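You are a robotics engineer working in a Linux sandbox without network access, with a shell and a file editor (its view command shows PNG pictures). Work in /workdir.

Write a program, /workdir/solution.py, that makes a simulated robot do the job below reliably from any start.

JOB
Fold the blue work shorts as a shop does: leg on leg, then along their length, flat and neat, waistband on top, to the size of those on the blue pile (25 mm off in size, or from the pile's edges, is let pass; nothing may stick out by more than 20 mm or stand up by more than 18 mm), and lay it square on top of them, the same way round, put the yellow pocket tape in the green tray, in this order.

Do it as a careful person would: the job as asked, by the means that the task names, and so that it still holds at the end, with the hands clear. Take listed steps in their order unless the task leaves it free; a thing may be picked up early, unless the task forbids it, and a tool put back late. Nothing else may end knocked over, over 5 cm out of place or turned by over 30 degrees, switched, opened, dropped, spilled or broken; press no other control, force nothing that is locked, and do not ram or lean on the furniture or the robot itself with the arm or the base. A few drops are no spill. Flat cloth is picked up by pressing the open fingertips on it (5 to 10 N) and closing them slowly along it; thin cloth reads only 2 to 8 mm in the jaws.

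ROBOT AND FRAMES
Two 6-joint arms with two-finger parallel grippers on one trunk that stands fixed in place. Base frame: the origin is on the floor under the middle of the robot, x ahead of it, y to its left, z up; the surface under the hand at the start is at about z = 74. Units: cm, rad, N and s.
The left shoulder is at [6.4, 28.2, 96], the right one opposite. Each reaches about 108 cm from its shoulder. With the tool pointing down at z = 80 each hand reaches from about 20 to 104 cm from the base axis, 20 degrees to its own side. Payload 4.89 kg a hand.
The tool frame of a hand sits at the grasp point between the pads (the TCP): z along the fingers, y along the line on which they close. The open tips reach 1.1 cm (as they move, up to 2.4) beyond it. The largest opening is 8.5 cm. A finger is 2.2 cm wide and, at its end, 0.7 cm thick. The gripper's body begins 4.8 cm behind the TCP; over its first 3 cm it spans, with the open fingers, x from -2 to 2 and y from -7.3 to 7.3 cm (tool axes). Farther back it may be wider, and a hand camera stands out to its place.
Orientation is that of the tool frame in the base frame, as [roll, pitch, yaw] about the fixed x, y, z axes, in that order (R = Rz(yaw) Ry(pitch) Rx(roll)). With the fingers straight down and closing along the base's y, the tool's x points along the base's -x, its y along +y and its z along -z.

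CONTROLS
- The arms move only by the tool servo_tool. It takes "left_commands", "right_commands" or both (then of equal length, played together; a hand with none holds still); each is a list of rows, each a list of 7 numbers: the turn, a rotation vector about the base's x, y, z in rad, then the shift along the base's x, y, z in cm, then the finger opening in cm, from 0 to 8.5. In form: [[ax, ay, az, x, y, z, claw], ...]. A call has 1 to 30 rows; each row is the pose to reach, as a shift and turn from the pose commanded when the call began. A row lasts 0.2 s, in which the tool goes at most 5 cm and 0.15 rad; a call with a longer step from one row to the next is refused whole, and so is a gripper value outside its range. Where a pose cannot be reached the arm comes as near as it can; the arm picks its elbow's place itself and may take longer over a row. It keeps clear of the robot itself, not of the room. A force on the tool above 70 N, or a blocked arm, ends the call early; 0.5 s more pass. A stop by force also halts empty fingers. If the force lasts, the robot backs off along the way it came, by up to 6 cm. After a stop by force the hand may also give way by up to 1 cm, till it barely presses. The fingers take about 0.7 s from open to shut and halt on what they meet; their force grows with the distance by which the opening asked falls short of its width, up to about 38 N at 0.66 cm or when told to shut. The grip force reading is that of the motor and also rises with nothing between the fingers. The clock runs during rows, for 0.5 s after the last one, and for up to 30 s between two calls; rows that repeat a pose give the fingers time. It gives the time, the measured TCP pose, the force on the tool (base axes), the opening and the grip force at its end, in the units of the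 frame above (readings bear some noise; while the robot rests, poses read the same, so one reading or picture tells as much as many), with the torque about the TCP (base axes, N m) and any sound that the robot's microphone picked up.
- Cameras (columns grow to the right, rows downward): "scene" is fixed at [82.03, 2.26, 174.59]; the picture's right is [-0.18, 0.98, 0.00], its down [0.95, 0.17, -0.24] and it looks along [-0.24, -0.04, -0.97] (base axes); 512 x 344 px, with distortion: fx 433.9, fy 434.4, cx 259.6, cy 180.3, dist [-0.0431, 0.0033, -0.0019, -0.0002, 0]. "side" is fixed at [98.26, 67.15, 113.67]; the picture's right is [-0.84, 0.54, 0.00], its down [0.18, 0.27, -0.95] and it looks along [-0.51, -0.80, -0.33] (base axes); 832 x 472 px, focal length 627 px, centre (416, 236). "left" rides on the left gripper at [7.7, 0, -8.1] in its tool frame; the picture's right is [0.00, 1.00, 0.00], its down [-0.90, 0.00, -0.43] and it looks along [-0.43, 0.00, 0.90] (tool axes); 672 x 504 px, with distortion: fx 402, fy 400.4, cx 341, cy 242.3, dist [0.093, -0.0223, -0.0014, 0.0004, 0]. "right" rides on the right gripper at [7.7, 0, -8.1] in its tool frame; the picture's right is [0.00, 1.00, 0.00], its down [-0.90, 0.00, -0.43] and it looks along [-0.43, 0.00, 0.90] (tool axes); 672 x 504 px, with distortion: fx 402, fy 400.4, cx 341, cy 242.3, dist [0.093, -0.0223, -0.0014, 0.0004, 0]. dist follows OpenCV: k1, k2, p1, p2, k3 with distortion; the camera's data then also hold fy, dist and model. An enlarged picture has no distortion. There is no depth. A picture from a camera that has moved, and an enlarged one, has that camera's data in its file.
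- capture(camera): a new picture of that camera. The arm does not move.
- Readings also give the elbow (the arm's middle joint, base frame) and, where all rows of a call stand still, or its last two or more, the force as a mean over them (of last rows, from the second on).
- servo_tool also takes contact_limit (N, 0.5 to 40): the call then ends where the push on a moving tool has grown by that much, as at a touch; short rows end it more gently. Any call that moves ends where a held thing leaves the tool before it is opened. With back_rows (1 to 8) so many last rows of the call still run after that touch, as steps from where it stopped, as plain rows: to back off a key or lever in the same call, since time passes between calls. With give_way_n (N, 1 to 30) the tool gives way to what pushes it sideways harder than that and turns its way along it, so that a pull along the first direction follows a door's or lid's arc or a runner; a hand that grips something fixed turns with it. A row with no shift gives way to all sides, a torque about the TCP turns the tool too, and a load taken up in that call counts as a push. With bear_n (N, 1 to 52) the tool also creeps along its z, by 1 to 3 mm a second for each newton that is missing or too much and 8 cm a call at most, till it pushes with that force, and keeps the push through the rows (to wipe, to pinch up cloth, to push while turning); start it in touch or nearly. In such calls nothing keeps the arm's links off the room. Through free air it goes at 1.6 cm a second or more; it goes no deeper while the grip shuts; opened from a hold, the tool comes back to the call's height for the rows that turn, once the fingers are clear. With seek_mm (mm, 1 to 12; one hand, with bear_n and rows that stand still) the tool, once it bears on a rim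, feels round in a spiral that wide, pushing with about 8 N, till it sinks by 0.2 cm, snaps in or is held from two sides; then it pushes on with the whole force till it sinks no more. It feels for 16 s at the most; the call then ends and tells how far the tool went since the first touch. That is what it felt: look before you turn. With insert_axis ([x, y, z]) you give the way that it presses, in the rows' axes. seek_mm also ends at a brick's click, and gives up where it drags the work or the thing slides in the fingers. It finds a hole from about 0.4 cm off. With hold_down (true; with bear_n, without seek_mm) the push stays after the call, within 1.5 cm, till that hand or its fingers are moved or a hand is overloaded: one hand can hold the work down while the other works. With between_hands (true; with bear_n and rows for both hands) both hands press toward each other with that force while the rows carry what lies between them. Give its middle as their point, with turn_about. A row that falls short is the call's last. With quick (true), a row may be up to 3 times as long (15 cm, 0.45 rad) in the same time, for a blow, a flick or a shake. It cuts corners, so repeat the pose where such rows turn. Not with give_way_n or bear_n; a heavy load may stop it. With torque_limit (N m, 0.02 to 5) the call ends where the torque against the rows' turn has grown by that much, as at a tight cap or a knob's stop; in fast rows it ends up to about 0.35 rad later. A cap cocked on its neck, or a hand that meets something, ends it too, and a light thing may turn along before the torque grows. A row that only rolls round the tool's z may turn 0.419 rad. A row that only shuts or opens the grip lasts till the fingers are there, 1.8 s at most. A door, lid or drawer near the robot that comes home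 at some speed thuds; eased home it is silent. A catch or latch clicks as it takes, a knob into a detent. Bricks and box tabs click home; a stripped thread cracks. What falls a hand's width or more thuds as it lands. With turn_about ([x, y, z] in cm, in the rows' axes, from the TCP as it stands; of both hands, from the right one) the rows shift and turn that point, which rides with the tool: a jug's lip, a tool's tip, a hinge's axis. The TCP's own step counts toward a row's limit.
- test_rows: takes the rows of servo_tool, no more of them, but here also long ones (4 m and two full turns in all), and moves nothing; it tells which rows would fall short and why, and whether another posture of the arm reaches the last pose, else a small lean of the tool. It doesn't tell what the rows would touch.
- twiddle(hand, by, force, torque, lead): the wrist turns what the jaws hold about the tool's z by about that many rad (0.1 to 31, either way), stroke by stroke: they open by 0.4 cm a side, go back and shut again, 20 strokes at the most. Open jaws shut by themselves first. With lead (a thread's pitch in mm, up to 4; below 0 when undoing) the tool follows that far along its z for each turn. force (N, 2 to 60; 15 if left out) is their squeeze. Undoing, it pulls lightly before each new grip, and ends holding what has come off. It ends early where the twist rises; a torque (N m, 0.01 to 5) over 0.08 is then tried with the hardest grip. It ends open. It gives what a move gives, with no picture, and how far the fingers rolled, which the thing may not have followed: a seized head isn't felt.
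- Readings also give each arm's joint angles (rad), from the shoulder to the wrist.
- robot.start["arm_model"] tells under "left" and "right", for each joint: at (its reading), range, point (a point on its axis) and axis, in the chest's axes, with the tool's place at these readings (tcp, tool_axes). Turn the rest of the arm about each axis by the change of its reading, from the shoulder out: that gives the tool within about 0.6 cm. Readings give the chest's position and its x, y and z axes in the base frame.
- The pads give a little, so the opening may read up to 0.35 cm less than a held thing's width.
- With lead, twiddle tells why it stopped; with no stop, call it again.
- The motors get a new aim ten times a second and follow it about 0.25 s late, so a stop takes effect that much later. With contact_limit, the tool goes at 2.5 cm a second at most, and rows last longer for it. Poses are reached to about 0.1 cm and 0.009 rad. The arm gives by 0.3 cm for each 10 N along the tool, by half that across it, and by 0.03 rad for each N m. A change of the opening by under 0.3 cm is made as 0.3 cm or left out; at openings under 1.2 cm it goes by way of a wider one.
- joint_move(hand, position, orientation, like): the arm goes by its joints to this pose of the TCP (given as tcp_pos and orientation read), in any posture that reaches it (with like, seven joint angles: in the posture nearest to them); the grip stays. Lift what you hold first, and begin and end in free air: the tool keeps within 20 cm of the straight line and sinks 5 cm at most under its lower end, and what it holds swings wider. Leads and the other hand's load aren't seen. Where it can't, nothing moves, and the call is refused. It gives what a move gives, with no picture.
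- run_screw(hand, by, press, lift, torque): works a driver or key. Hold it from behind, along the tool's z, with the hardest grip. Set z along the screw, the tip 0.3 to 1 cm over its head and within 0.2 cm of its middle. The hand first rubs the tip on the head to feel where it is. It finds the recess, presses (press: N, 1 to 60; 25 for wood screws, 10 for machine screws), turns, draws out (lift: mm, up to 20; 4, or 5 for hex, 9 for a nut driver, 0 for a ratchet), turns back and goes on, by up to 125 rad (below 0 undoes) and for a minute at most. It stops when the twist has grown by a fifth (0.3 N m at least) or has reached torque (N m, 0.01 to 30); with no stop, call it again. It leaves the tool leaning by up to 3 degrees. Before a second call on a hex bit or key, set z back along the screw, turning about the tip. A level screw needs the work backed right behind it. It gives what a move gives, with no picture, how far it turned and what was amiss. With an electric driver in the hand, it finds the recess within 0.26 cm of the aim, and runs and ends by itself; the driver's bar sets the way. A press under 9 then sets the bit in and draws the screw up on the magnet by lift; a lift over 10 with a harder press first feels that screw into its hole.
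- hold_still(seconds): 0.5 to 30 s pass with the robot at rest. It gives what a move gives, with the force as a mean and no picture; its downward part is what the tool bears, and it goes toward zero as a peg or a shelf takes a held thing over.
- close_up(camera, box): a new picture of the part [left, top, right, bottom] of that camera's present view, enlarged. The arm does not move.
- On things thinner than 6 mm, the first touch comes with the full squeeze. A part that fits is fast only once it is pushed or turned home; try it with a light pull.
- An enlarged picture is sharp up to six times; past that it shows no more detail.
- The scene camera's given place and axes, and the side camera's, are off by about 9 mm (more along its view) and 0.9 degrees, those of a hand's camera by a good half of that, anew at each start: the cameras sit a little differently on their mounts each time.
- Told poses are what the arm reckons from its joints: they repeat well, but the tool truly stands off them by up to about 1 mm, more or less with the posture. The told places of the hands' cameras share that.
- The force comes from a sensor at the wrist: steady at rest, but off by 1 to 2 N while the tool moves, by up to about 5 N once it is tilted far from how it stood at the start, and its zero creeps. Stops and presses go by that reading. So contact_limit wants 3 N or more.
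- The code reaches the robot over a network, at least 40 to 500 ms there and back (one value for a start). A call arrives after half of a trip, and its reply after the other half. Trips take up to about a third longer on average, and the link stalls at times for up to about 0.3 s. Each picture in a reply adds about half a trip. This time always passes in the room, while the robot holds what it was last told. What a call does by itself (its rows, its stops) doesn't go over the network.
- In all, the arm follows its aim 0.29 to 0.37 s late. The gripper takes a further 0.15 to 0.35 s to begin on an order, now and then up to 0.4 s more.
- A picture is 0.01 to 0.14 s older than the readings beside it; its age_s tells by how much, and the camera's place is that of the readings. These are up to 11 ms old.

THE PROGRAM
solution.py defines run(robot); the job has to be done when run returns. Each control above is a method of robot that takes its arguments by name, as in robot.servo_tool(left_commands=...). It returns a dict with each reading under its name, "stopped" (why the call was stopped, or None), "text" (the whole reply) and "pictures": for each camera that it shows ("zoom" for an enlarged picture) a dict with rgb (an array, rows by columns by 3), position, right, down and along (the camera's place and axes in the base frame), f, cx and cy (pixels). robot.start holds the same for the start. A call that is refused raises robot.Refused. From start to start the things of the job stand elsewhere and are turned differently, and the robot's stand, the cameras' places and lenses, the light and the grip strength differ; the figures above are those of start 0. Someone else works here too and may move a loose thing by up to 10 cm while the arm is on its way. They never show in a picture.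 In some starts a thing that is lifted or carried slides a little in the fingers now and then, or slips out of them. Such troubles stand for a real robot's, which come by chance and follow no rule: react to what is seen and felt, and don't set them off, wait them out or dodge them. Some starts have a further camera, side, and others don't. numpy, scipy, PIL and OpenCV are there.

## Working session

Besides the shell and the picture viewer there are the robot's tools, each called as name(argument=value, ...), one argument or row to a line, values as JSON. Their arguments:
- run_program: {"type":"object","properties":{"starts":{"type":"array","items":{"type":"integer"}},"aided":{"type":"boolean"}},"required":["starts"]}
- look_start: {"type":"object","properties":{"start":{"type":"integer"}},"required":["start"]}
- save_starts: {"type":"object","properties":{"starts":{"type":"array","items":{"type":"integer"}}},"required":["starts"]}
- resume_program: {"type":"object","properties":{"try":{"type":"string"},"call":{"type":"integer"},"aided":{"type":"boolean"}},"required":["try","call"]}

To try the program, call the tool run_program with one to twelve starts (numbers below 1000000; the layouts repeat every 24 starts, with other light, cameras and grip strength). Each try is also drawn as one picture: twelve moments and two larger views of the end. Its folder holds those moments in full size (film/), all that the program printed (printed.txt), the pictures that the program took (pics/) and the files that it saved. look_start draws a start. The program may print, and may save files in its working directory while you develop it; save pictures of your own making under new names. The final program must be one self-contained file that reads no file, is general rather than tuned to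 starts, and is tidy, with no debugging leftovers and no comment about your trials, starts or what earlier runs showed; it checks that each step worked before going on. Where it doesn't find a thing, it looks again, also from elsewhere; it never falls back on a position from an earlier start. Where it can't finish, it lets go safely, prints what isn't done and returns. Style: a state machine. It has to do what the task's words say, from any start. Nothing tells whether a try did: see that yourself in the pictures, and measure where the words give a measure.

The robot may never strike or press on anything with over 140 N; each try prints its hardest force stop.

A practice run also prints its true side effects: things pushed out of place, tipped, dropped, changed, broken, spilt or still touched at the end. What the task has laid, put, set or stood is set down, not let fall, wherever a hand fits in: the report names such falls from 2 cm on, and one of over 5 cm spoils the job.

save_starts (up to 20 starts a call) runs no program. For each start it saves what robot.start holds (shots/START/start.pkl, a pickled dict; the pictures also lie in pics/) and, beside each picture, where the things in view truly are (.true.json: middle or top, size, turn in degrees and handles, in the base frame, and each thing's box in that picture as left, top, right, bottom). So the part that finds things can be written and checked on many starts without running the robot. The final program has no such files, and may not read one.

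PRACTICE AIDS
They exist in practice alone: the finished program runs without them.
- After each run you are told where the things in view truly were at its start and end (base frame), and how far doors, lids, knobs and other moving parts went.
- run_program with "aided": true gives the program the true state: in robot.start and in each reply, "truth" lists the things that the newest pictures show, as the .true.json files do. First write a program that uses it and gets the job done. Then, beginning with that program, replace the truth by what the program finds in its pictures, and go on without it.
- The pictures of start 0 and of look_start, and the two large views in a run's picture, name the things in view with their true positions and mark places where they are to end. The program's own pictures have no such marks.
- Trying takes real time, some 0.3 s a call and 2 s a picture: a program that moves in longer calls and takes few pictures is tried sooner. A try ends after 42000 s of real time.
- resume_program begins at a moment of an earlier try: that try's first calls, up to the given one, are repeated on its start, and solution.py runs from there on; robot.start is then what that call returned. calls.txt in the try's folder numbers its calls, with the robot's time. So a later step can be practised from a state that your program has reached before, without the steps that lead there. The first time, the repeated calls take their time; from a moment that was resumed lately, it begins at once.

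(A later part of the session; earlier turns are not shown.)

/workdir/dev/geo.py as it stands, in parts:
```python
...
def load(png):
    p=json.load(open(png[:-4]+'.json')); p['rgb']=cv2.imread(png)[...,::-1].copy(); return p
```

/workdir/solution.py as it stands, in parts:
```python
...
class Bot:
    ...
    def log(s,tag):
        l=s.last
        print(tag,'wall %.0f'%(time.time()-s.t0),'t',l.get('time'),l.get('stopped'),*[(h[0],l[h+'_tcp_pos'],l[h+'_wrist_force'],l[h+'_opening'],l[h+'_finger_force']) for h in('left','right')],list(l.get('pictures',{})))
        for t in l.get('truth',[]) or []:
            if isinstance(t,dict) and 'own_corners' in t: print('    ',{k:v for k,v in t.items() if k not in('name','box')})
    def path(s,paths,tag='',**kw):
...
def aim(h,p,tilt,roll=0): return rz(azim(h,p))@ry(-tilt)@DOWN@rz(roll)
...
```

View /workdir/dev/m1.png

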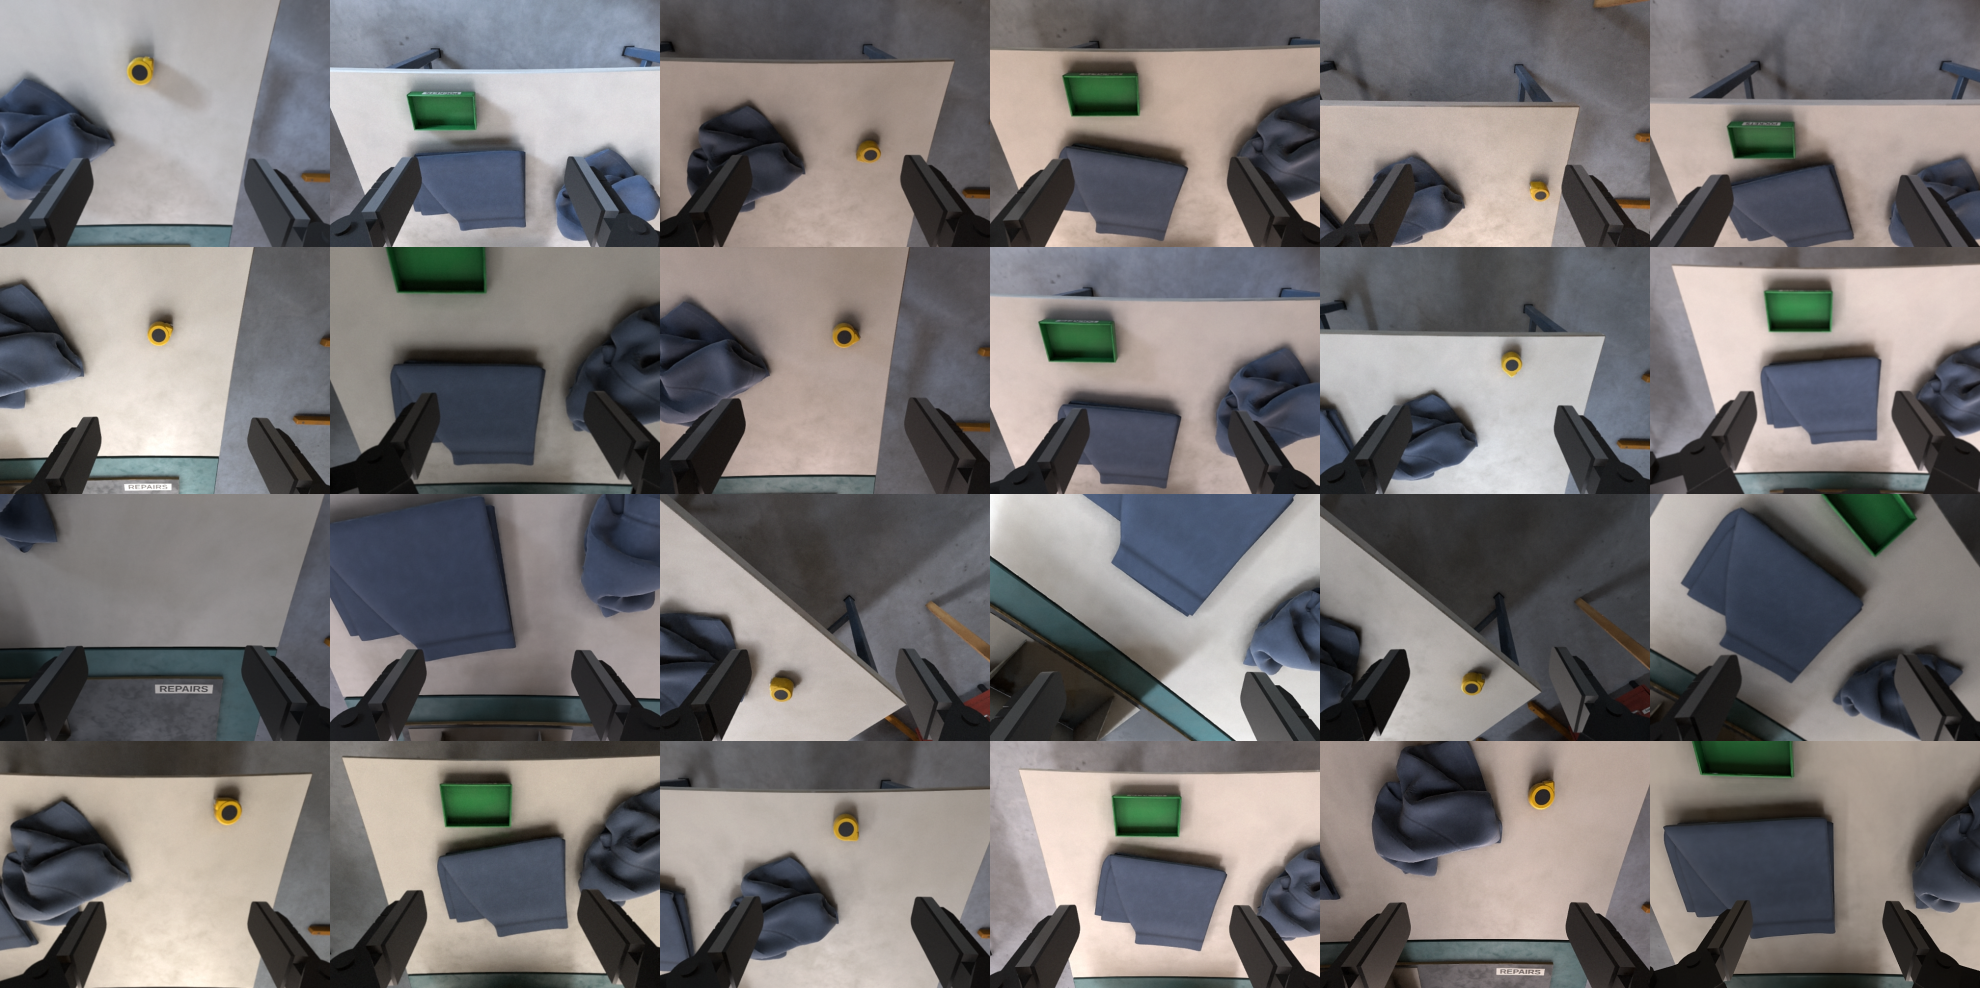

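```bash
cd /workdir; cat > dev/core.py <<'E'
import cv2
import numpy as np
from scipy.spatial.transform import Rotation

HANDS = ("left", "right")
TABLE_Z = 74.0
UP = np.array([0.0, 0.0, 1.0])
DOWN = np.diag([-1.0, 1.0, -1.0])
WIDE = 8.5


# ---------------------------------------------------------------- geometry

def unit(v):
    v = np.asarray(v, float)
    return v / max(np.linalg.norm(v), 1e-9)


def dist(a, b):
    return float(np.linalg.norm(np.asarray(a, float) - b))


def heading(v):
    return float(np.degrees(np.arctan2(v[1], v[0])))


def direction(degrees):
    return np.array([np.cos(np.radians(degrees)), np.sin(np.radians(degrees))])


def left_of(v):
    return np.array([-v[1], v[0]])


def wrap(degrees, period=360.0):
    return (degrees + period / 2) % period - period / 2


def at(xy, z):
    return np.array([xy[0], xy[1], z], float)


def turn(axis, degrees):
    return Rotation.from_rotvec(unit(axis) * np.radians(degrees)).as_matrix()


def tool(yaw, tilt=0.0, towards=None):
    """Fingers down and turned by yaw, then their tips swung by tilt towards a heading."""
    axis = at(-left_of(direction(yaw if towards is None else towards)), 0.0)
    return turn(axis, tilt) @ turn(UP, yaw) @ DOWN


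class Arm:
    """Closed-form reach and link positions of one arm."""

    OFFSET, UPPER, FORE, WRIST, TOOL = 13.3, 42.5, 39.2, 10.0, 24.2

    def __init__(self, start, hand):
        self.side = 1.0 if hand == "left" else -1.0
        self.base = np.add(start["arm_model"][hand]["point"][0], start["chest position"])

    def azimuth(self, pos):
        d = np.asarray(pos[:2], float) - self.base[:2]
        return heading(d) + self.side * np.degrees(np.arcsin(self.OFFSET / max(np.linalg.norm(d), 14.0)))

    def wrist(self, pos, rot):
        centre = pos - self.TOOL * rot[:, 2]
        normal = at(left_of(direction(self.azimuth(centre))), 0.0)
        axis = unit(np.cross(rot[:, 2], normal))
        return centre, normal, axis, centre - self.WRIST * axis + self.side * self.OFFSET * normal

    def reaches(self, pos, rot, spare=1.5):
        _, normal, axis, wrist = self.wrist(pos, rot)
        return (22.0 < dist(wrist, self.base) < self.UPPER + self.FORE - spare
                and abs(normal @ rot[:, 2]) < 0.9 and axis @ rot[:, 0] < 0.9)

    def leaning(self, pos, yaw=None, least=0.0):
        """The orientation nearest to fingers down that reaches pos."""
        azimuth = self.azimuth(pos)
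        for tilt in np.arange(least, 100.0, 2.5):
            rot = tool(azimuth if yaw is None else yaw, tilt, azimuth)
            if self.reaches(pos, rot):
                return rot
        return None

    def spheres(self, pos, rot):
        """Centres and radii of balls that cover the arm and its hand."""
        centre, normal, axis, wrist = self.wrist(pos, rot)
        line, span = unit(wrist - self.base), dist(wrist, self.base)
        along = (self.UPPER ** 2 - self.FORE ** 2 + span ** 2) / (2 * span)
        elbow = self.base + along * line + np.sqrt(max(self.UPPER ** 2 - along ** 2, 0)) * np.cross(line, normal)
        inward = -self.side * self.OFFSET * normal
        links = [(self.base + inward, elbow + inward, 7.5), (elbow + inward, elbow, 7.5), (elbow, wrist, 6.5),
                 (wrist, wrist + inward, 6.5), (wrist + inward - 3 * axis, centre, 6.5),
                 (centre - 3 * rot[:, 2], pos - 12 * rot[:, 2], 6.0),
                 (pos + rot @ [0, -5, -7], pos + rot @ [0, 5, -7], 4.0),
                 (pos + rot @ [0, -4, -1], pos + rot @ [0, 4, -1], 3.0),
                 (pos + rot @ [4, 0, -12], pos + rot @ [8, 0, -9], 4.0)]
        parts = [np.linspace([*a, r], [*b, r], int(dist(a, b) / 3) + 2) for a, b, r in links]
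        return np.vstack(parts)


# ---------------------------------------------------------------- motion

class Trouble(Exception):
    """A step did not go as planned; the state machine decides how to go on."""


class Track:
    """Poses and openings of one hand, one for each row of 0.2 s."""

    def __init__(self, pos, rot, grip):
        self.rows = [(pos, rot, grip)]

    @property
    def pos(self):
        return self.rows[-1][0]

    @property
    def rot(self):
        return self.rows[-1][1]

    def to(self, pos=None, rot=None, grip=None, step=4.5, rows=1):
        p0, r0, g0 = self.rows[-1]
        p1 = p0 if pos is None else np.asarray(pos, float)
        spin = np.zeros(3) if rot is None else Rotation.from_matrix(rot @ r0.T).as_rotvec()
        g1 = g0 if grip is None else grip
        count = int(max(rows, np.ceil(dist(p0, p1) / step), np.ceil(np.linalg.norm(spin) / (0.03 * max(step, 4.5)))))
        for s in np.arange(1, count + 1) / count:
            self.rows.append((p0 + s * (p1 - p0), Rotation.from_rotvec(s * spin).as_matrix() @ r0, g0 + s * (g1 - g0)))
        return self

    def wait(self, rows):
        self.rows += [self.rows[-1]] * rows
        return self


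class Body:
    """The robot's two hands: where they are, and how they are moved."""

    def __init__(self, robot):
        self.robot = robot
        self.state = robot.start
        self.arm = {h: Arm(robot.start, h) for h in HANDS}
        self.aim = {h: (self.pos(h), self.rot(h), WIDE if self.opening(h) > 1.6 else 0.0) for h in HANDS}

    def pos(self, hand):
        return np.array(self.state[hand + "_tcp_pos"], float)

    def rot(self, hand):
        return Rotation.from_euler("xyz", self.state[hand + "_orientation"]).as_matrix()

    def opening(self, hand):
        return self.state[hand + "_opening"]

    def force(self, hand):
        return np.array(self.state[hand + "_wrist_force"], float)

    def track(self, hand):
        return Track(*self.aim[hand])

    def play(self, tracks, pressing=False, **options):
        """Runs the tracks together; returns why the robot stopped early, or None."""
        count = max(len(t.rows) for t in tracks.values()) - 1
        for track in tracks.values():
            track.wait(count + 1 - len(track.rows))
        for first in range(1, count + 1, 30):
            commands, quick = {}, False
            for hand, track in tracks.items():
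                p0, r0, _ = self.aim[hand]
                rows = [[*Rotation.from_matrix(r @ r0.T).as_rotvec(), *(p - p0), np.clip(g, 0.0, WIDE)]
                        for p, r, g in track.rows[first:first + 30]]
                steps = np.diff([[0.0] * 7] + rows, axis=0)
                quick |= bool(np.linalg.norm(steps[:, 3:6], axis=1).max() > 4.98
                              or np.linalg.norm(steps[:, :3], axis=1).max() > 0.149)
                commands[hand + "_commands"] = np.round(rows, 4).tolist()
            self.state = self.robot.servo_tool(**commands, **options, **({"quick": True} if quick else {}))
            stopped = self.state["stopped"]
            for hand, track in tracks.items():
                planned = track.rows[min(first + 29, count)]
                keep = pressing and not stopped and dist(planned[0], self.pos(hand)) < 1.5
                self.aim[hand] = planned if keep else (self.pos(hand), self.rot(hand), planned[2])
            if stopped:
                return stopped
        return None

    def capture(self, camera):
        """A picture, with the parts that the robot itself hides marked."""
        pic = dict(self.robot.capture(camera=camera)["pictures"][camera])
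        pic["hidden"] = robot_mask(pic, camera, {h: (self.arm[h], self.pos(h), self.rot(h), self.opening(h)) for h in HANDS})
        return pic


# ---------------------------------------------------------------- pictures

def project(pic, points):
    d = np.asarray(points, np.float32) - np.float32(pic["position"])
    depth = d @ np.float32(pic["along"])
    safe = np.maximum(depth, 0.5)
    x, y = d @ np.float32(pic["right"]) / safe, d @ np.float32(pic["down"]) / safe
    k1, k2, p1, p2, _ = pic.get("dist", np.zeros(5))
    r2 = np.minimum(x * x + y * y, 1.5)
    gain = 1 + r2 * (k1 + r2 * k2)
    u = pic["cx"] + pic["f"] * (x * gain + 2 * p1 * x * y + p2 * (r2 + 2 * x * x))
    v = pic["cy"] + pic.get("fy", pic["f"]) * (y * gain + 2 * p2 * x * y + p1 * (r2 + 2 * y * y))
    return np.stack([u, v], -1).astype(np.float32), depth


def robot_mask(pic, camera, hands):
    mask = np.zeros(pic["rgb"].shape[:2], np.uint8)
    for hand, (arm, pos, rot, opening) in hands.items():
        if hand == camera:
            for side in (-1, 1):
                inner = opening / 2 - 0.25
                finger = [(x, side * y, z) for x in (-1.4, 1.4) for y, z in
                          ((inner, 2.5 - 0.017 * opening ** 2), (inner + 1.5, 2.5 - 0.017 * opening ** 2),
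                           (inner + 3.6, -3.5), (inner - 0.6, -5.0), (inner + 3.6, -5.0))]
                pixels, _ = project(pic, pos + np.array(finger) @ rot.T)
                cv2.fillConvexPoly(mask, cv2.convexHull(pixels.astype(np.int32)), 1)
        else:
            balls = arm.spheres(pos, rot)
            for pixel, depth, radius in zip(*project(pic, balls[:, :3]), balls[:, 3]):
                if depth > 8.0:
                    cv2.circle(mask, (int(pixel[0]), int(pixel[1])), int(1.15 * pic["f"] * radius / depth), 1, -1)
    return mask.astype(bool)


class Grid:
    """Square cells over the table's plane: columns run along x, rows along y."""

    CELL = 0.25
    ORIGIN = np.array([5.0, -80.0])
    SHAPE = (660, 540)
    XY = ORIGIN + CELL * np.dstack(np.meshgrid(np.arange(SHAPE[1]), np.arange(SHAPE[0])))

    @classmethod
    def cells(cls, xy):
        return np.round((np.asarray(xy) - cls.ORIGIN) / cls.CELL).astype(np.int32)

    @classmethod
    def fill(cls, polygon):
        return cv2.fillPoly(np.zeros(cls.SHAPE, np.uint8), [cls.cells(polygon)], 1).astype(bool)

    @classmethod
    def read(cls, image, xy):
        c = cls.cells(xy)
        return image[np.clip(c[..., 1], 0, cls.SHAPE[0] - 1), np.clip(c[..., 0], 0, cls.SHAPE[1] - 1)]

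    @classmethod
    def morph(cls, mask, operation, radius):
        size = 2 * int(round(radius / cls.CELL)) + 1
        disc = cv2.getStructuringElement(cv2.MORPH_ELLIPSE, (size, size))
        return cv2.morphologyEx(mask.astype(np.uint8), operation, disc).astype(bool)

    @classmethod
    def depth(cls, mask):
        """How far each cell lies inside the mask."""
        return cls.CELL * cv2.distanceTransform(mask.astype(np.uint8), cv2.DIST_L2, 5)

    @classmethod
    def area(cls, mask):
        return float(mask.sum()) * cls.CELL ** 2

    @classmethod
    def blobs(cls, mask, least):
        """Connected parts of at least that area, the largest first, with their holes filled."""
        found, _ = cv2.findContours(mask.astype(np.uint8), cv2.RETR_EXTERNAL, cv2.CHAIN_APPROX_SIMPLE)
        found = sorted((c for c in found if cv2.contourArea(c) * cls.CELL ** 2 >= least), key=cv2.contourArea, reverse=True)
        return [cv2.fillPoly(np.zeros(cls.SHAPE, np.uint8), [c], 1).astype(bool) for c in found]

    @classmethod
    def outline(cls, mask):
        found, _ = cv2.findContours(mask.astype(np.uint8), cv2.RETR_EXTERNAL, cv2.CHAIN_APPROX_NONE)
        return cls.ORIGIN + cls.CELL * max(found, key=cv2.contourArea)[:, 0]


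class TopView:
    """A picture laid onto a level plane, with its colours taken relative to the table's."""

    def __init__(self, pic, z=TABLE_Z, table=None):
        pixels, depth = project(pic, np.dstack([Grid.XY, np.full(Grid.SHAPE, z)]))
        self.eye = np.asarray(pic["position"], float)
        self.rgb = cv2.remap(pic["rgb"], pixels, None, cv2.INTER_LINEAR)
        free = np.uint8(~pic["hidden"])
        free[:2] = free[-2:] = free[:, :2] = free[:, -2:] = 0
        self.seen = cv2.remap(free, pixels, None, cv2.INTER_NEAREST).astype(bool) & (depth > 1.0)
        colour = np.log(cv2.GaussianBlur(self.rgb.astype(np.float32), (0, 0), 0.8) + 3.0)
        where = self.seen if table is None else self.seen & table
        samples = colour[where][::7] if where.sum() > 700 else colour.reshape(-1, 3)[::7]
        warm = 2 * samples[:, 0] - samples[:, 2]
        white = np.median(samples[warm >= np.percentile(warm, 85)], axis=0)
        colour -= white
        self.light = colour[..., 0]
        self.green = colour[..., 1] - colour[..., 0]
        self.blue = colour[..., 2] - colour[..., 0]

    def table(self):
        return self.seen & (self.light > -0.42) & (np.abs(self.blue) < 0.12) & (np.abs(self.green) < 0.07)

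    def cloth(self):
        return self.seen & (self.blue > 0.21) & (self.green < 0.72 * self.blue) & (self.light < -0.3)

    def yellow(self):
        return self.seen & (self.blue < -0.55) & (self.green < 0.1) & (self.green > -0.4) & (self.light > -0.9)

    def tray(self):
        return self.seen & (self.green > 0.4) & (self.green - self.blue > 0.3)
E
cat > dev/dbg.py <<'E'

import time, pickle
np.set_printoptions(precision=1, suppress=True, linewidth=220)
T0 = time.time()
class Spy:
    """dev only: logs every call"""
    def __init__(s, robot):
        s.r = robot; s.start = robot.start; s.Refused = robot.Refused; s.n = 0; s.last = robot.start; s.truth = robot.start.get('truth')
        print('abs', time.time())
    def shorts(s):
        for t in s.truth or []:
            if 'own_corners' in t: return t
    def __getattr__(s, name):
        def call(**kw):
            r = getattr(s.r, name)(**kw); s.n += 1
            s.truth = r.get('truth', s.truth)
            if name == 'capture':
                p = dict(r['pictures'][kw['camera']]); l = s.last
                p['state'] = {k: v for k, v in l.items() if k.startswith(('left_', 'right_'))}; p['truth'] = s.truth; p['camera'] = kw['camera']
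                p['rgb'] = cv2.imencode('.png', p['rgb'])[1]
                pickle.dump(p, open('cap%03d.pkl' % s.n, 'wb'))
                print('  #%d capture %s' % (s.n, kw['camera']), flush=True)
            elif 'left_tcp_pos' in r:
                s.last = r
                n = len(kw.get('left_commands', kw.get('right_commands', [])))
                print('  #%d %s rows %d wall %.0f t %.1f' % (s.n, name[:5], n, time.time() - T0, r['time']), r['stopped'] or '',
                      *['%s %s F%s o%.2f g%.0f' % (h[0].upper(), np.array(r[h + '_tcp_pos']), np.array(r[h + '_wrist_force']), r[h + '_opening'], r[h + '_finger_force']) for h in HANDS], flush=True)
                for line in r['text'].split('\n'):
                    if any(w in line for w in ('out of reach', 'short by', 'sound', 'heard', 'slip', 'left the')): print('     !', line[:220])
                t = s.shorts()
                if t: print('       own', np.array(t['own_corners']).tolist(), 'neck', t['neck'], 'top', t['top_z'], 'open', t['lies_open'])
            return r
        return call
E
cat > dev/e3.py <<'E'
def run(robot):
    robot = Spy(robot); b = Body(robot)
    for x, z, tilt in ((46, 128, -12), (58, 134, 18)):
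        b.play({h: b.track(h).to([x, 27 * b.arm[h].side, z], tool(0, tilt), step=9).wait(1) for h in HANDS})
        for h in HANDS: b.capture(h)
    b.capture('scene')
    print('abs', time.time())
E
cat dev/core.py dev/dbg.py dev/e3.py > solution.py; python3 - <<'E'
import sys,pickle; sys.path.insert(0,'dev')
from core import *
s=pickle.load(open('shots/3/start.pkl','rb'))
for h in HANDS:
  a=Arm(s,h)
  for x,z,t in ((46,128,-12),(58,134,18)): print(a.reaches(np.array([x,27*a.side,z]),tool(0,t)))
  b=np.array(s[h+'_tcp_pos']); R=Rotation.from_euler('xyz',s[h+'_orientation']).as_matrix()
  print(a.spheres(b,R)[14:22].round(1), s[h+'_elbow'])
print(tool(0,30).round(2))
E
```

```text
True
True
[[ 16.9  29.5 134.4   7.5]
 [ 17.6  29.6 137.2   7.5]
 [ 17.6  29.6 137.2   7.5]
 [ 17.4  32.2 137.2   7.5]
 [ 17.2  34.9 137.2   7.5]
 [ 17.   37.5 137.2   7.5]
 [ 16.8  40.2 137.2   7.5]
 [ 16.6  42.8 137.2   7.5]] [16.61, 42.1, 137.19]
True
True
[[ 15.3 -28.3 134.5   7.5]
 [ 16.  -28.3 137.2   7.5]
 [ 16.  -28.3 137.2   7.5]
 [ 16.1 -31.  137.2   7.5]
 [ 16.2 -33.6 137.2   7.5]
 [ 16.3 -36.3 137.2   7.5]
 [ 16.4 -38.9 137.2   7.5]
 [ 16.5 -41.6 137.2   7.5]] [16.4, -40.9, 137.2]
[[-0.87  0.    0.5 ]
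 [ 0.    1.    0.  ]
 [-0.5   0.   -0.87]]
```

run_program(
  starts=[0,1,2,5,6,7,8,9,11,17,22,23],
  aided=true,
)

```text
start 0: the program ran to its end; ended at 4 s after 7 calls; force stops 0; side effects: none; picture: runs/006_start0/film.png
truly, at the start (base frame, cm): blue work shorts middle [87.1, 3.3, 76.6], its own corners (two of the hem, then the upper outer ends) [[87.8, 11.3, 74.1], [93.0, -5.5, 74.1], [86.3, 4.2, 76.1], [89.0, 5.9, 76.8]], the middle of its top edge [89.2, 11.2, 76.4], 21% lying open; yellow pocket tape middle [68.9, 24.9, 75.4], turned 175.0 degrees; green tray top [60.5, -36.0, 74.4], turned -90.0 degrees; green tray middle [60.5, -36.0, 75.2], turned -90.0 degrees
truly, at the end (base frame, cm): blue work shorts middle [87.1, 3.3, 76.6], its own corners (two of the hem, then the upper outer ends) [[87.8, 11.3, 74.1], [93.0, -5.5, 74.1], [86.3, 4.2, 76.1], [89.0, 5.9, 76.8]], the middle of its top edge [89.2, 11.2, 76.4], 21% lying open; yellow pocket tape middle [68.9, 24.9, 75.4], turned 175.0 degrees; green tray top [60.5, -36.0, 74.4], turned -90.0 degrees
abs 1798460479.5699112
  #1 servo rows 5 wall 5 t 1.8  L [ 46.  27. 128.] F[-0.5 -0.3  0.4] o8.53 g0 R [ 46. -27. 128.] F[-0.9  0.1  0.5] o8.53 g0
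       own [[87.8, 11.3, 74.1], [93.0, -5.5, 74.1], [86.3, 4.2, 76.1], [89.0, 5.9, 76.8]] neck [89.2, 11.2, 76.4] top 82.0 open 0.21
  #2 capture left
  #3 capture right
  #4 servo rows 3 wall 11 t 3.3  L [ 58.  27. 134.] F[ 1.   0.3 -1. ] o8.53 g0 R [ 57.9 -27.  134.1] F[ 0.6  0.1 -0.6] o8.53 g0
       own [[87.8, 11.3, 74.1], [93.0, -5.5, 74.1], [86.3, 4.2, 76.1], [89.0, 5.9, 76.8]] neck [89.2, 11.2, 76.4] top 82.0 open 0.21
  #5 capture left
  #6 capture right
  #7 capture scene
abs 1798460494.3089592

start 1: the program ran to its end; ended at 4 s after 7 calls; force stops 0; side effects: none; picture: runs/006_start1/film.png
truly, at the start (base frame, cm): blue work shorts middle [76.9, -0.4, 76.6], its own corners (two of the hem, then the upper outer ends) [[79.4, 7.3, 74.1], [80.6, -10.3, 74.1], [76.3, 0.7, 76.1], [79.3, 1.7, 76.8]], the middle of its top edge [80.8, 6.9, 76.4], 21% lying open; yellow pocket tape middle [72.4, 29.3, 75.4], turned -17.0 degrees; green tray top [60.5, -41.0, 74.4], turned -90.0 degrees; green tray middle [60.5, -41.0, 75.2], turned -90.0 degrees
truly, at the end (base frame, cm): blue work shorts middle [76.9, -0.4, 76.6], its own corners (two of the hem, then the upper outer ends) [[79.4, 7.3, 74.1], [80.6, -10.3, 74.1], [76.3, 0.7, 76.1], [79.3, 1.7, 76.8]], the middle of its top edge [80.8, 6.9, 76.4], 21% lying open; yellow pocket tape middle [72.4, 29.3, 75.4], turned -17.0 degrees; green tray top [60.5, -41.0, 74.4], turned -90.0 degrees
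abs 1798460516.966842
  #1 servo rows 4 wall 4 t 1.6  L [ 45.9  27.  128. ] F[ 0.3  0.  -0.7] o8.51 g0 R [ 45.9 -27.  128. ] F[ 0.4 -0.2 -0.5] o8.51 g0
       own [[79.4, 7.3, 74.1], [80.6, -10.3, 74.1], [76.3, 0.7, 76.1], [79.3, 1.7, 76.8]] neck [80.8, 6.9, 76.4] top 82.0 open 0.21
  #2 capture left
  #3 capture right
  #4 servo rows 3 wall 10 t 3.3  L [ 58.   27.  134.1] F[ 0.  -0.3  0. ] o8.51 g0 R [ 58. -27. 134.] F[-1.2  0.3  0.1] o8.51 g0
       own [[79.4, 7.3, 74.1], [80.6, -10.3, 74.1], [76.3, 0.7, 76.1], [79.3, 1.7, 76.8]] neck [80.8, 6.9, 76.4] top 82.0 open 0.21
  #5 capture left
  #6 capture right
  #7 capture scene
abs 1798460530.9819605

start 2: the program ran to its end; ended at 6 s after 7 calls; force stops 0; side effects: none; picture: runs/006_start2/film.png
truly, at the start (base frame, cm): blue work shorts middle [91.5, 17.5, 76.6], its own corners (two of the hem, then the upper outer ends) [[93.6, 25.3, 74.1], [95.9, 7.8, 74.1], [90.9, 18.5, 76.1], [93.8, 19.7, 76.8]], the middle of its top edge [94.9, 24.9, 76.4], 21% lying open; yellow pocket tape middle [86.3, 52.1, 75.4], turned -92.0 degrees; green tray top [70.5, -26.0, 74.4], turned -90.0 degrees; green tray middle [70.5, -26.0, 75.2], turned -90.0 degrees
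truly, at the end (base frame, cm): blue work shorts middle [91.5, 17.5, 76.6], its own corners (two of the hem, then the upper outer ends) [[93.6, 25.3, 74.1], [95.9, 7.8, 74.1], [90.9, 18.5, 76.1], [93.8, 19.7, 76.8]], the middle of its top edge [94.9, 24.9, 76.4], 21% lying open; yellow pocket tape middle [86.3, 52.1, 75.4], turned -92.0 degrees; green tray top [70.5, -26.0, 74.4], turned -90.0 degrees
abs 1798460512.913853
  #1 servo rows 4 wall 6 t 1.7  L [ 46.   26.9 128. ] F[0.  0.4 0.8] o8.52 g0 R [ 46.  -26.9 128.1] F[-0.2  0.8  0. ] o8.52 g0
       own [[93.6, 25.3, 74.1], [95.9, 7.8, 74.1], [90.9, 18.5, 76.1], [93.8, 19.7, 76.8]] neck [94.9, 24.9, 76.4] top 82.0 open 0.21
  #2 capture left
  #3 capture right
  #4 servo rows 3 wall 16 t 4.3  L [ 58.   27.1 134. ] F[ 1.  -0.6 -1.4] o8.52 g0 R [ 58.  -27.  133.9] F[ 0.2 -0.8  0.2] o8.52 g0
       own [[93.6, 25.3, 74.1], [95.9, 7.8, 74.1], [90.9, 18.5, 76.1], [93.8, 19.7, 76.8]] neck [94.9, 24.9, 76.4] top 82.0 open 0.21
  #5 capture left
  #6 capture right
  #7 capture scene
abs 1798460535.685259

start 5: the program ran to its end; ended at 4 s after 7 calls; force stops 0; side effects: none; picture: runs/006_start5/film.png
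truly, at the start (base frame, cm): blue work shorts middle [88.6, 5.3, 76.6], its own corners (two of the hem, then the upper outer ends) [[91.0, 13.0, 74.1], [92.5, -4.6, 74.1], [88.0, 6.3, 76.1], [91.0, 7.4, 76.8]], the middle of its top edge [92.3, 12.6, 76.4], 21% lying open; yellow pocket tape middle [63.4, 28.0, 75.4], turned 45.0 degrees; green tray top [65.5, -36.0, 74.4], turned -90.0 degrees; green tray middle [65.5, -36.0, 75.2], turned -90.0 degrees; folded blue work shorts middle [90.5, -31.7, 76.4], turned -84.0 degrees; folded blue work shorts middle [89.8, -31.6, 74.8], turned -86.0 degrees
truly, at the end (base frame, cm): blue work shorts middle [88.6, 5.3, 76.6], its own corners (two of the hem, then the upper outer ends) [[91.0, 13.0, 74.1], [92.5, -4.6, 74.1], [88.0, 6.3, 76.1], [91.0, 7.4, 76.8]], the middle of its top edge [92.3, 12.6, 76.4], 21% lying open; yellow pocket tape middle [63.4, 28.0, 75.4], turned 45.0 degrees; green tray top [65.5, -36.0, 74.4], turned -90.0 degrees
abs 1798460516.471204
  #1 servo rows 4 wall 4 t 1.6  L [ 46.  27. 128.] F[0.2 0.3 0. ] o8.51 g0 R [ 45.9 -27.  128. ] F[0.5 0.  0.3] o8.51 g0
       own [[91.0, 13.0, 74.1], [92.5, -4.6, 74.1], [88.0, 6.3, 76.1], [91.0, 7.4, 76.8]] neck [92.3, 12.6, 76.4] top 82.0 open 0.21
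  #2 capture left
  #3 capture right
  #4 servo rows 3 wall 10 t 3.5  L [ 58.  27. 134.] F[ 0.2 -0.7 -0.1] o8.51 g0 R [ 58.1 -27.1 134. ] F[-0.2  0.6 -0.3] o8.51 g0
       own [[91.0, 13.0, 74.1], [92.5, -4.6, 74.1], [88.0, 6.3, 76.1], [91.0, 7.4, 76.8]] neck [92.3, 12.6, 76.4] top 82.0 open 0.21
  #5 capture left
  #6 capture right
  #7 capture scene
abs 1798460531.7557545

start 6: the program ran to its end; ended at 5 s after 7 calls; force stops 0; side effects: none; picture: runs/006_start6/film.png
truly, at the start (base frame, cm): blue work shorts middle [46.7, 5.7, 76.6], its own corners (two of the hem, then the upper outer ends) [[48.0, 13.7, 74.1], [52.0, -3.4, 74.1], [46.0, 6.7, 76.1], [48.8, 8.2, 76.8]], the middle of its top edge [49.4, 13.5, 76.4], 21% lying open; yellow pocket tape middle [48.3, 32.2, 75.4], turned -77.0 degrees; green tray top [30.5, -31.0, 74.4], turned -90.0 degrees; folded blue work shorts middle [58.4, -33.8, 76.4], turned -78.0 degrees; folded blue work shorts middle [57.9, -33.3, 74.8], turned -81.0 degrees; green tray middle [30.5, -31.0, 75.2], turned -90.0 degrees
truly, at the end (base frame, cm): blue work shorts middle [46.7, 5.7, 76.6], its own corners (two of the hem, then the upper outer ends) [[48.0, 13.7, 74.1], [52.0, -3.4, 74.1], [46.0, 6.7, 76.1], [48.8, 8.2, 76.8]], the middle of its top edge [49.4, 13.5, 76.4], 21% lying open; yellow pocket tape middle [48.3, 32.2, 75.4], turned -77.0 degrees; green tray top [30.5, -31.0, 74.4], turned -90.0 degrees
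abs 1798460478.3789318
  #1 servo rows 5 wall 4 t 1.9  L [ 46.  27. 128.] F[-0.1 -0.3 -0.6] o8.53 g0 R [ 46. -27. 128.] F[ 0.2  0.2 -0.2] o8.53 g0
       own [[48.0, 13.7, 74.1], [52.0, -3.4, 74.1], [46.0, 6.7, 76.1], [48.8, 8.2, 76.8]] neck [49.4, 13.5, 76.4] top 82.0 open 0.21
  #2 capture left
  #3 capture right
  #4 servo rows 3 wall 12 t 4.1  L [ 58.  27. 134.] F[0.4 0.7 0.4] o8.53 g0 R [ 58. -27. 134.] F[-0.3  0.4  0.7] o8.53 g0
       own [[48.0, 13.7, 74.1], [52.0, -3.4, 74.1], [46.0, 6.7, 76.1], [48.8, 8.2, 76.8]] neck [49.4, 13.5, 76.4] top 82.0 open 0.21
  #5 capture left
  #6 capture right
  #7 capture scene
abs 1798460497.0525455

start 7: the program ran to its end; ended at 7 s after 7 calls; force stops 0; side effects: none; picture: runs/006_start7/film.png
truly, at the start (base frame, cm): blue work shorts middle [84.2, 0.5, 76.6], its own corners (two of the hem, then the upper outer ends) [[90.3, 5.8, 74.1], [82.4, -10.0, 74.1], [84.3, 1.7, 76.1], [87.4, 1.0, 76.8]], the middle of its top edge [91.3, 4.7, 76.4], 21% lying open; yellow pocket tape middle [89.7, 21.2, 75.4], turned -101.0 degrees; green tray top [42.1, -15.2, 74.4], turned -135.0 degrees; folded blue work shorts middle [59.6, -32.2, 76.4], turned -124.0 degrees; folded blue work shorts middle [59.6, -31.5, 74.8], turned -126.0 degrees
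truly, at the end (base frame, cm): blue work shorts middle [84.2, 0.5, 76.6], its own corners (two of the hem, then the upper outer ends) [[90.3, 5.8, 74.1], [82.4, -10.0, 74.1], [84.3, 1.7, 76.1], [87.4, 1.0, 76.8]], the middle of its top edge [91.3, 4.7, 76.4], 21% lying open; yellow pocket tape middle [89.7, 21.2, 75.4], turned -101.0 degrees; green tray top [42.1, -15.2, 74.4], turned -135.0 degrees
abs 1798460477.9220612
  #1 servo rows 5 wall 4 t 2.0  L [ 46.  27. 128.] F[0.2 0.1 0.3] o8.51 g0 R [ 46. -27. 128.] F[0.6 0.5 0.2] o8.51 g0
       own [[90.3, 5.8, 74.1], [82.4, -10.0, 74.1], [84.3, 1.7, 76.1], [87.4, 1.0, 76.8]] neck [91.3, 4.7, 76.4] top 82.0 open 0.21
  #2 capture left
  #3 capture right
  #4 servo rows 3 wall 13 t 4.8  L [ 58.  27. 134.] F[-0.3 -0.3 -1.4] o8.51 g0 R [ 58. -27. 134.] F[-0.2 -0.5 -0.1] o8.51 g0
       own [[90.3, 5.8, 74.1], [82.4, -10.0, 74.1], [84.3, 1.7, 76.1], [87.4, 1.0, 76.8]] neck [91.3, 4.7, 76.4] top 82.0 open 0.21
  #5 capture left
  #6 capture right
  #7 capture scene
abs 1798460498.4667177

start 8: the program ran to its end; ended at 5 s after 7 calls; force stops 0; side effects: none; picture: runs/006_start8/film.png
truly, at the start (base frame, cm): blue work shorts middle [84.7, -3.9, 76.6], its own corners (two of the hem, then the upper outer ends) [[92.3, -1.2, 74.1], [79.2, -12.9, 74.1], [85.2, -2.8, 76.1], [87.9, -4.5, 76.8]], the middle of its top edge [92.8, -2.5, 76.4], 21% lying open; yellow pocket tape middle [91.8, 33.6, 75.4], turned 160.0 degrees; green tray top [42.1, -15.2, 74.4], turned -135.0 degrees; folded blue work shorts middle [60.2, -34.6, 76.4], turned -127.0 degrees; green tray middle [42.1, -15.2, 75.2], turned -135.0 degrees; folded blue work shorts middle [59.9, -33.9, 74.8], turned -129.0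 degrees
truly, at the end (base frame, cm): blue work shorts middle [84.7, -3.9, 76.6], its own corners (two of the hem, then the upper outer ends) [[92.3, -1.2, 74.1], [79.2, -12.9, 74.1], [85.2, -2.8, 76.1], [87.9, -4.5, 76.8]], the middle of its top edge [92.8, -2.5, 76.4], 21% lying open; yellow pocket tape middle [91.8, 33.6, 75.4], turned 160.0 degrees; green tray top [42.1, -15.2, 74.4], turned -135.0 degrees
abs 1798460478.799882
  #1 servo rows 5 wall 5 t 1.8  L [ 46.  27. 128.] F[-0.2  0.6 -0.4] o8.53 g0 R [ 46. -27. 128.] F[ 0.   0.8 -0.5] o8.53 g0
       own [[92.3, -1.2, 74.1], [79.2, -12.9, 74.1], [85.2, -2.8, 76.1], [87.9, -4.5, 76.8]] neck [92.8, -2.5, 76.4] top 82.0 open 0.21
  #2 capture left
  #3 capture right
  #4 servo rows 3 wall 12 t 4.0  L [ 58.  27. 134.] F[0.3 0.2 0.1] o8.53 g0 R [ 58.  -27.1 134.1] F[-0.7 -0.1  0. ] o8.53 g0
       own [[92.3, -1.2, 74.1], [79.2, -12.9, 74.1], [85.2, -2.8, 76.1], [87.9, -4.5, 76.8]] neck [92.8, -2.5, 76.4] top 82.0 open 0.21
  #5 capture left
  #6 capture right
  #7 capture scene
abs 1798460496.4287815

start 9: the program ran to its end; ended at 5 s after 7 calls; force stops 0; side effects: none; picture: runs/006_start9/film.png
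truly, at the start (base frame, cm): blue work shorts middle [77.6, -0.5, 76.6], its own corners (two of the hem, then the upper outer ends) [[79.9, 7.2, 74.1], [81.6, -10.3, 74.1], [77.0, 0.5, 76.1], [80.0, 1.7, 76.8]], the middle of its top edge [81.3, 6.8, 76.4], 21% lying open; yellow pocket tape middle [63.3, 34.0, 75.4], turned -91.0 degrees; green tray top [65.5, -36.0, 74.4], turned -90.0 degrees; green tray middle [65.5, -36.0, 75.2], turned -90.0 degrees; folded blue work shorts middle [87.7, -30.8, 76.4], turned -79.0 degrees; folded blue work shorts middle [87.1, -30.3, 74.8], turned -82.0 degrees
truly, at the end (base frame, cm): blue work shorts middle [77.6, -0.5, 76.6], its own corners (two of the hem, then the upper outer ends) [[79.9, 7.2, 74.1], [81.6, -10.3, 74.1], [77.0, 0.5, 76.1], [80.0, 1.7, 76.8]], the middle of its top edge [81.3, 6.8, 76.4], 21% lying open; yellow pocket tape middle [63.3, 34.0, 75.4], turned -91.0 degrees; green tray top [65.5, -36.0, 74.4], turned -90.0 degrees
abs 1798460518.4474702
  #1 servo rows 5 wall 4 t 1.8  L [ 45.9  27.  128.1] F[ 0.2 -0.2 -0.5] o8.52 g0 R [ 46. -27. 128.] F[ 0.   0.1 -0.2] o8.52 g0
       own [[79.9, 7.2, 74.1], [81.6, -10.3, 74.1], [77.0, 0.5, 76.1], [80.0, 1.7, 76.8]] neck [81.3, 6.8, 76.4] top 82.0 open 0.21
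  #2 capture left
  #3 capture right
  #4 servo rows 3 wall 11 t 4.1  L [ 58.   27.  133.9] F[-0.3  0.4  0. ] o8.52 g0 R [ 58. -27. 134.] F[-1.3 -0.6 -0.6] o8.52 g0
       own [[79.9, 7.2, 74.1], [81.6, -10.3, 74.1], [77.0, 0.5, 76.1], [80.0, 1.7, 76.8]] neck [81.3, 6.8, 76.4] top 82.0 open 0.21
  #5 capture left
  #6 capture right
  #7 capture scene
abs 1798460534.968159

start 11: the program ran to its end; ended at 4 s after 7 calls; force stops 0; side effects: none; picture: runs/006_start11/film.png
truly, at the start (base frame, cm): blue work shorts middle [58.1, 1.4, 76.6], its own corners (two of the hem, then the upper outer ends) [[62.0, 8.4, 74.1], [59.9, -9.1, 74.1], [57.8, 2.5, 76.1], [60.9, 3.0, 76.8]], the middle of its top edge [63.3, 7.7, 76.4], 21% lying open; yellow pocket tape middle [53.1, 22.7, 75.4], turned -170.0 degrees; green tray top [40.5, -41.0, 74.4], turned -90.0 degrees; folded blue work shorts middle [65.3, -42.7, 76.4], turned -85.0 degrees; green tray middle [40.5, -41.0, 75.2], turned -90.0 degrees; folded blue work shorts middle [64.6, -42.6, 74.8], turned -87.0 degrees
truly, at the end (base frame, cm): blue work shorts middle [58.1, 1.4, 76.6], its own corners (two of the hem, then the upper outer ends) [[62.0, 8.4, 74.1], [59.9, -9.1, 74.1], [57.8, 2.5, 76.1], [60.9, 3.0, 76.8]], the middle of its top edge [63.3, 7.7, 76.4], 21% lying open; yellow pocket tape middle [53.1, 22.7, 75.4], turned -170.0 degrees; green tray top [40.5, -41.0, 74.4], turned -90.0 degrees
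abs 1798460478.0300982
  #1 servo rows 5 wall 4 t 1.8  L [ 46.  27. 128.] F[-0.6 -0.4  0.3] o8.51 g0 R [ 46. -27. 128.] F[-0.6  0.7  0.3] o8.51 g0
       own [[62.0, 8.4, 74.1], [59.9, -9.1, 74.1], [57.8, 2.5, 76.1], [60.9, 3.0, 76.8]] neck [63.3, 7.7, 76.4] top 82.0 open 0.21
  #2 capture left
  #3 capture right
  #4 servo rows 3 wall 10 t 3.5  L [ 58.   27.  134.1] F[ 0.4  0.8 -0.8] o8.51 g0 R [ 58. -27. 134.] F[-0.4 -0.9 -0.9] o8.51 g0
       own [[62.0, 8.4, 74.1], [59.9, -9.1, 74.1], [57.8, 2.5, 76.1], [60.9, 3.0, 76.8]] neck [63.3, 7.7, 76.4] top 82.0 open 0.21
  #5 capture left
  #6 capture right
  #7 capture scene
abs 1798460492.27533

start 17: the program ran to its end; ended at 3 s after 7 calls; force stops 0; side effects: none; picture: runs/006_start17/film.png
truly, at the start (base frame, cm): blue work shorts middle [79.1, 6.2, 76.6], its own corners (two of the hem, then the upper outer ends) [[81.0, 14.0, 74.1], [83.8, -3.4, 74.1], [78.5, 7.2, 76.1], [81.4, 8.5, 76.8]], the middle of its top edge [82.4, 13.7, 76.4], 21% lying open; yellow pocket tape middle [65.0, 30.6, 75.4], turned 138.0 degrees; green tray top [55.5, -31.0, 74.4], turned -90.0 degrees; green tray middle [55.5, -31.0, 75.2], turned -90.0 degrees; folded blue work shorts middle [76.9, -26.6, 76.4], turned -79.0 degrees; folded blue work shorts middle [76.3, -26.2, 74.8], turned -82.0 degrees
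truly, at the end (base frame, cm): blue work shorts middle [79.1, 6.2, 76.6], its own corners (two of the hem, then the upper outer ends) [[81.0, 14.0, 74.1], [83.8, -3.4, 74.1], [78.5, 7.2, 76.1], [81.4, 8.5, 76.8]], the middle of its top edge [82.4, 13.7, 76.4], 21% lying open; yellow pocket tape middle [65.0, 30.6, 75.4], turned 138.0 degrees; green tray top [55.5, -31.0, 74.4], turned -90.0 degrees
abs 1798460511.9727015
  #1 servo rows 4 wall 3 t 1.5  L [ 46.   26.9 128.1] F[0.1 0.6 0.4] o8.52 g0 R [ 46.  -26.9 128. ] F[-0.8 -0.5 -0.5] o8.52 g0
       own [[81.0, 14.0, 74.1], [83.8, -3.4, 74.1], [78.5, 7.2, 76.1], [81.4, 8.5, 76.8]] neck [82.4, 13.7, 76.4] top 82.0 open 0.21
  #2 capture left
  #3 capture right
  #4 servo rows 3 wall 10 t 3.0  L [ 58.   27.1 133.9] F[-1.1  0.2 -0.6] o8.52 g0 R [ 58.  -27.1 134. ] F[0.6 0.8 0.2] o8.52 g0
       own [[81.0, 14.0, 74.1], [83.8, -3.4, 74.1], [78.5, 7.2, 76.1], [81.4, 8.5, 76.8]] neck [82.4, 13.7, 76.4] top 82.0 open 0.21
  #5 capture left
  #6 capture right
  #7 capture scene
abs 1798460525.7626042

start 22: the program ran to its end; ended at 6 s after 7 calls; force stops 0; side effects: none; picture: runs/006_start22/film.png
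truly, at the start (base frame, cm): blue work shorts middle [84.6, 5.6, 76.6], its own corners (two of the hem, then the upper outer ends) [[87.8, 13.0, 74.1], [87.5, -4.6, 74.1], [84.2, 6.7, 76.1], [87.2, 7.5, 76.8]], the middle of its top edge [89.1, 12.5, 76.4], 21% lying open; yellow pocket tape middle [61.1, 31.7, 75.4], turned 104.0 degrees; green tray top [60.5, -31.0, 74.4], turned -90.0 degrees; green tray middle [60.5, -31.0, 75.2], turned -90.0 degrees; folded blue work shorts middle [84.5, -25.3, 76.4], turned -84.0 degrees; folded blue work shorts middle [83.8, -25.1, 74.8], turned -87.0 degrees
truly, at the end (base frame, cm): blue work shorts middle [84.6, 5.6, 76.6], its own corners (two of the hem, then the upper outer ends) [[87.8, 13.0, 74.1], [87.5, -4.6, 74.1], [84.2, 6.7, 76.1], [87.2, 7.5, 76.8]], the middle of its top edge [89.1, 12.5, 76.4], 21% lying open; yellow pocket tape middle [61.1, 31.7, 75.4], turned 104.0 degrees; green tray top [60.5, -31.0, 74.4], turned -90.0 degrees
abs 1798460477.914249
  #1 servo rows 4 wall 4 t 1.7  L [ 46.  27. 128.] F[-0.9  0.2 -0.1] o8.53 g0 R [ 46. -27. 128.] F[-0.3  0.  -0.5] o8.53 g0
       own [[87.8, 13.0, 74.1], [87.5, -4.6, 74.1], [84.2, 6.7, 76.1], [87.2, 7.5, 76.8]] neck [89.1, 12.5, 76.4] top 82.0 open 0.21
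  #2 capture left
  #3 capture right
  #4 servo rows 3 wall 11 t 4.2  L [ 58.1  27.  134. ] F[ 1.  -0.3 -0.1] o8.53 g0 R [ 58.1 -27.  134. ] F[ 0.1  0.  -0.1] o8.53 g0
       own [[87.8, 13.0, 74.1], [87.5, -4.6, 74.1], [84.2, 6.7, 76.1], [87.2, 7.5, 76.8]] neck [89.1, 12.5, 76.4] top 82.0 open 0.21
  #5 capture left
  #6 capture right
  #7 capture scene
abs 1798460495.2194684

start 23: the program ran to its end; ended at 4 s after 7 calls; force stops 0; side effects: none; picture: runs/006_start23/film.png
truly, at the start (base frame, cm): blue work shorts middle [89.9, -2.8, 76.6], its own corners (two of the hem, then the upper outer ends) [[94.7, 3.7, 74.1], [90.5, -13.4, 74.1], [89.8, -1.7, 76.1], [92.9, -1.6, 76.8]], the middle of its top edge [95.8, 2.9, 76.4], 21% lying open; yellow pocket tape middle [77.0, 24.3, 75.4], turned 86.0 degrees; green tray top [65.5, -41.0, 74.4], turned -90.0 degrees; green tray middle [65.5, -41.0, 75.2], turned -90.0 degrees; folded blue work shorts middle [91.0, -40.9, 76.4], turned -66.0 degrees; folded blue work shorts middle [89.3, -39.7, 74.8], turned -69.0 degrees
truly, at the end (base frame, cm): blue work shorts middle [89.9, -2.8, 76.6], its own corners (two of the hem, then the upper outer ends) [[94.7, 3.7, 74.1], [90.5, -13.4, 74.1], [89.8, -1.7, 76.1], [92.9, -1.6, 76.8]], the middle of its top edge [95.8, 2.9, 76.4], 21% lying open; yellow pocket tape middle [77.0, 24.3, 75.4], turned 86.0 degrees; green tray top [65.5, -41.0, 74.4], turned -90.0 degrees
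abs 1798460516.0724475
  #1 servo rows 6 wall 4 t 2.0  L [ 46.  27. 128.] F[-0.1 -0.4 -0.9] o8.51 g0 R [ 46. -27. 128.] F[-0.5  0.2 -0.8] o8.51 g0
       own [[94.7, 3.7, 74.1], [90.5, -13.4, 74.1], [89.8, -1.7, 76.1], [92.9, -1.6, 76.8]] neck [95.8, 2.9, 76.4] top 82.0 open 0.21
  #2 capture left
  #3 capture right
  #4 servo rows 3 wall 11 t 3.5  L [ 58.  27. 134.] F[-0.6  0.2 -0.2] o8.51 g0 R [ 58.  -27.1 134. ] F[ 0.9  0.  -0.1] o8.51 g0
       own [[94.7, 3.7, 74.1], [90.5, -13.4, 74.1], [89.8, -1.7, 76.1], [92.9, -1.6, 76.8]] neck [95.8, 2.9, 76.4] top 82.0 open 0.21
  #5 capture left
  #6 capture right
  #7 capture scene
abs 1798460531.2891293
```

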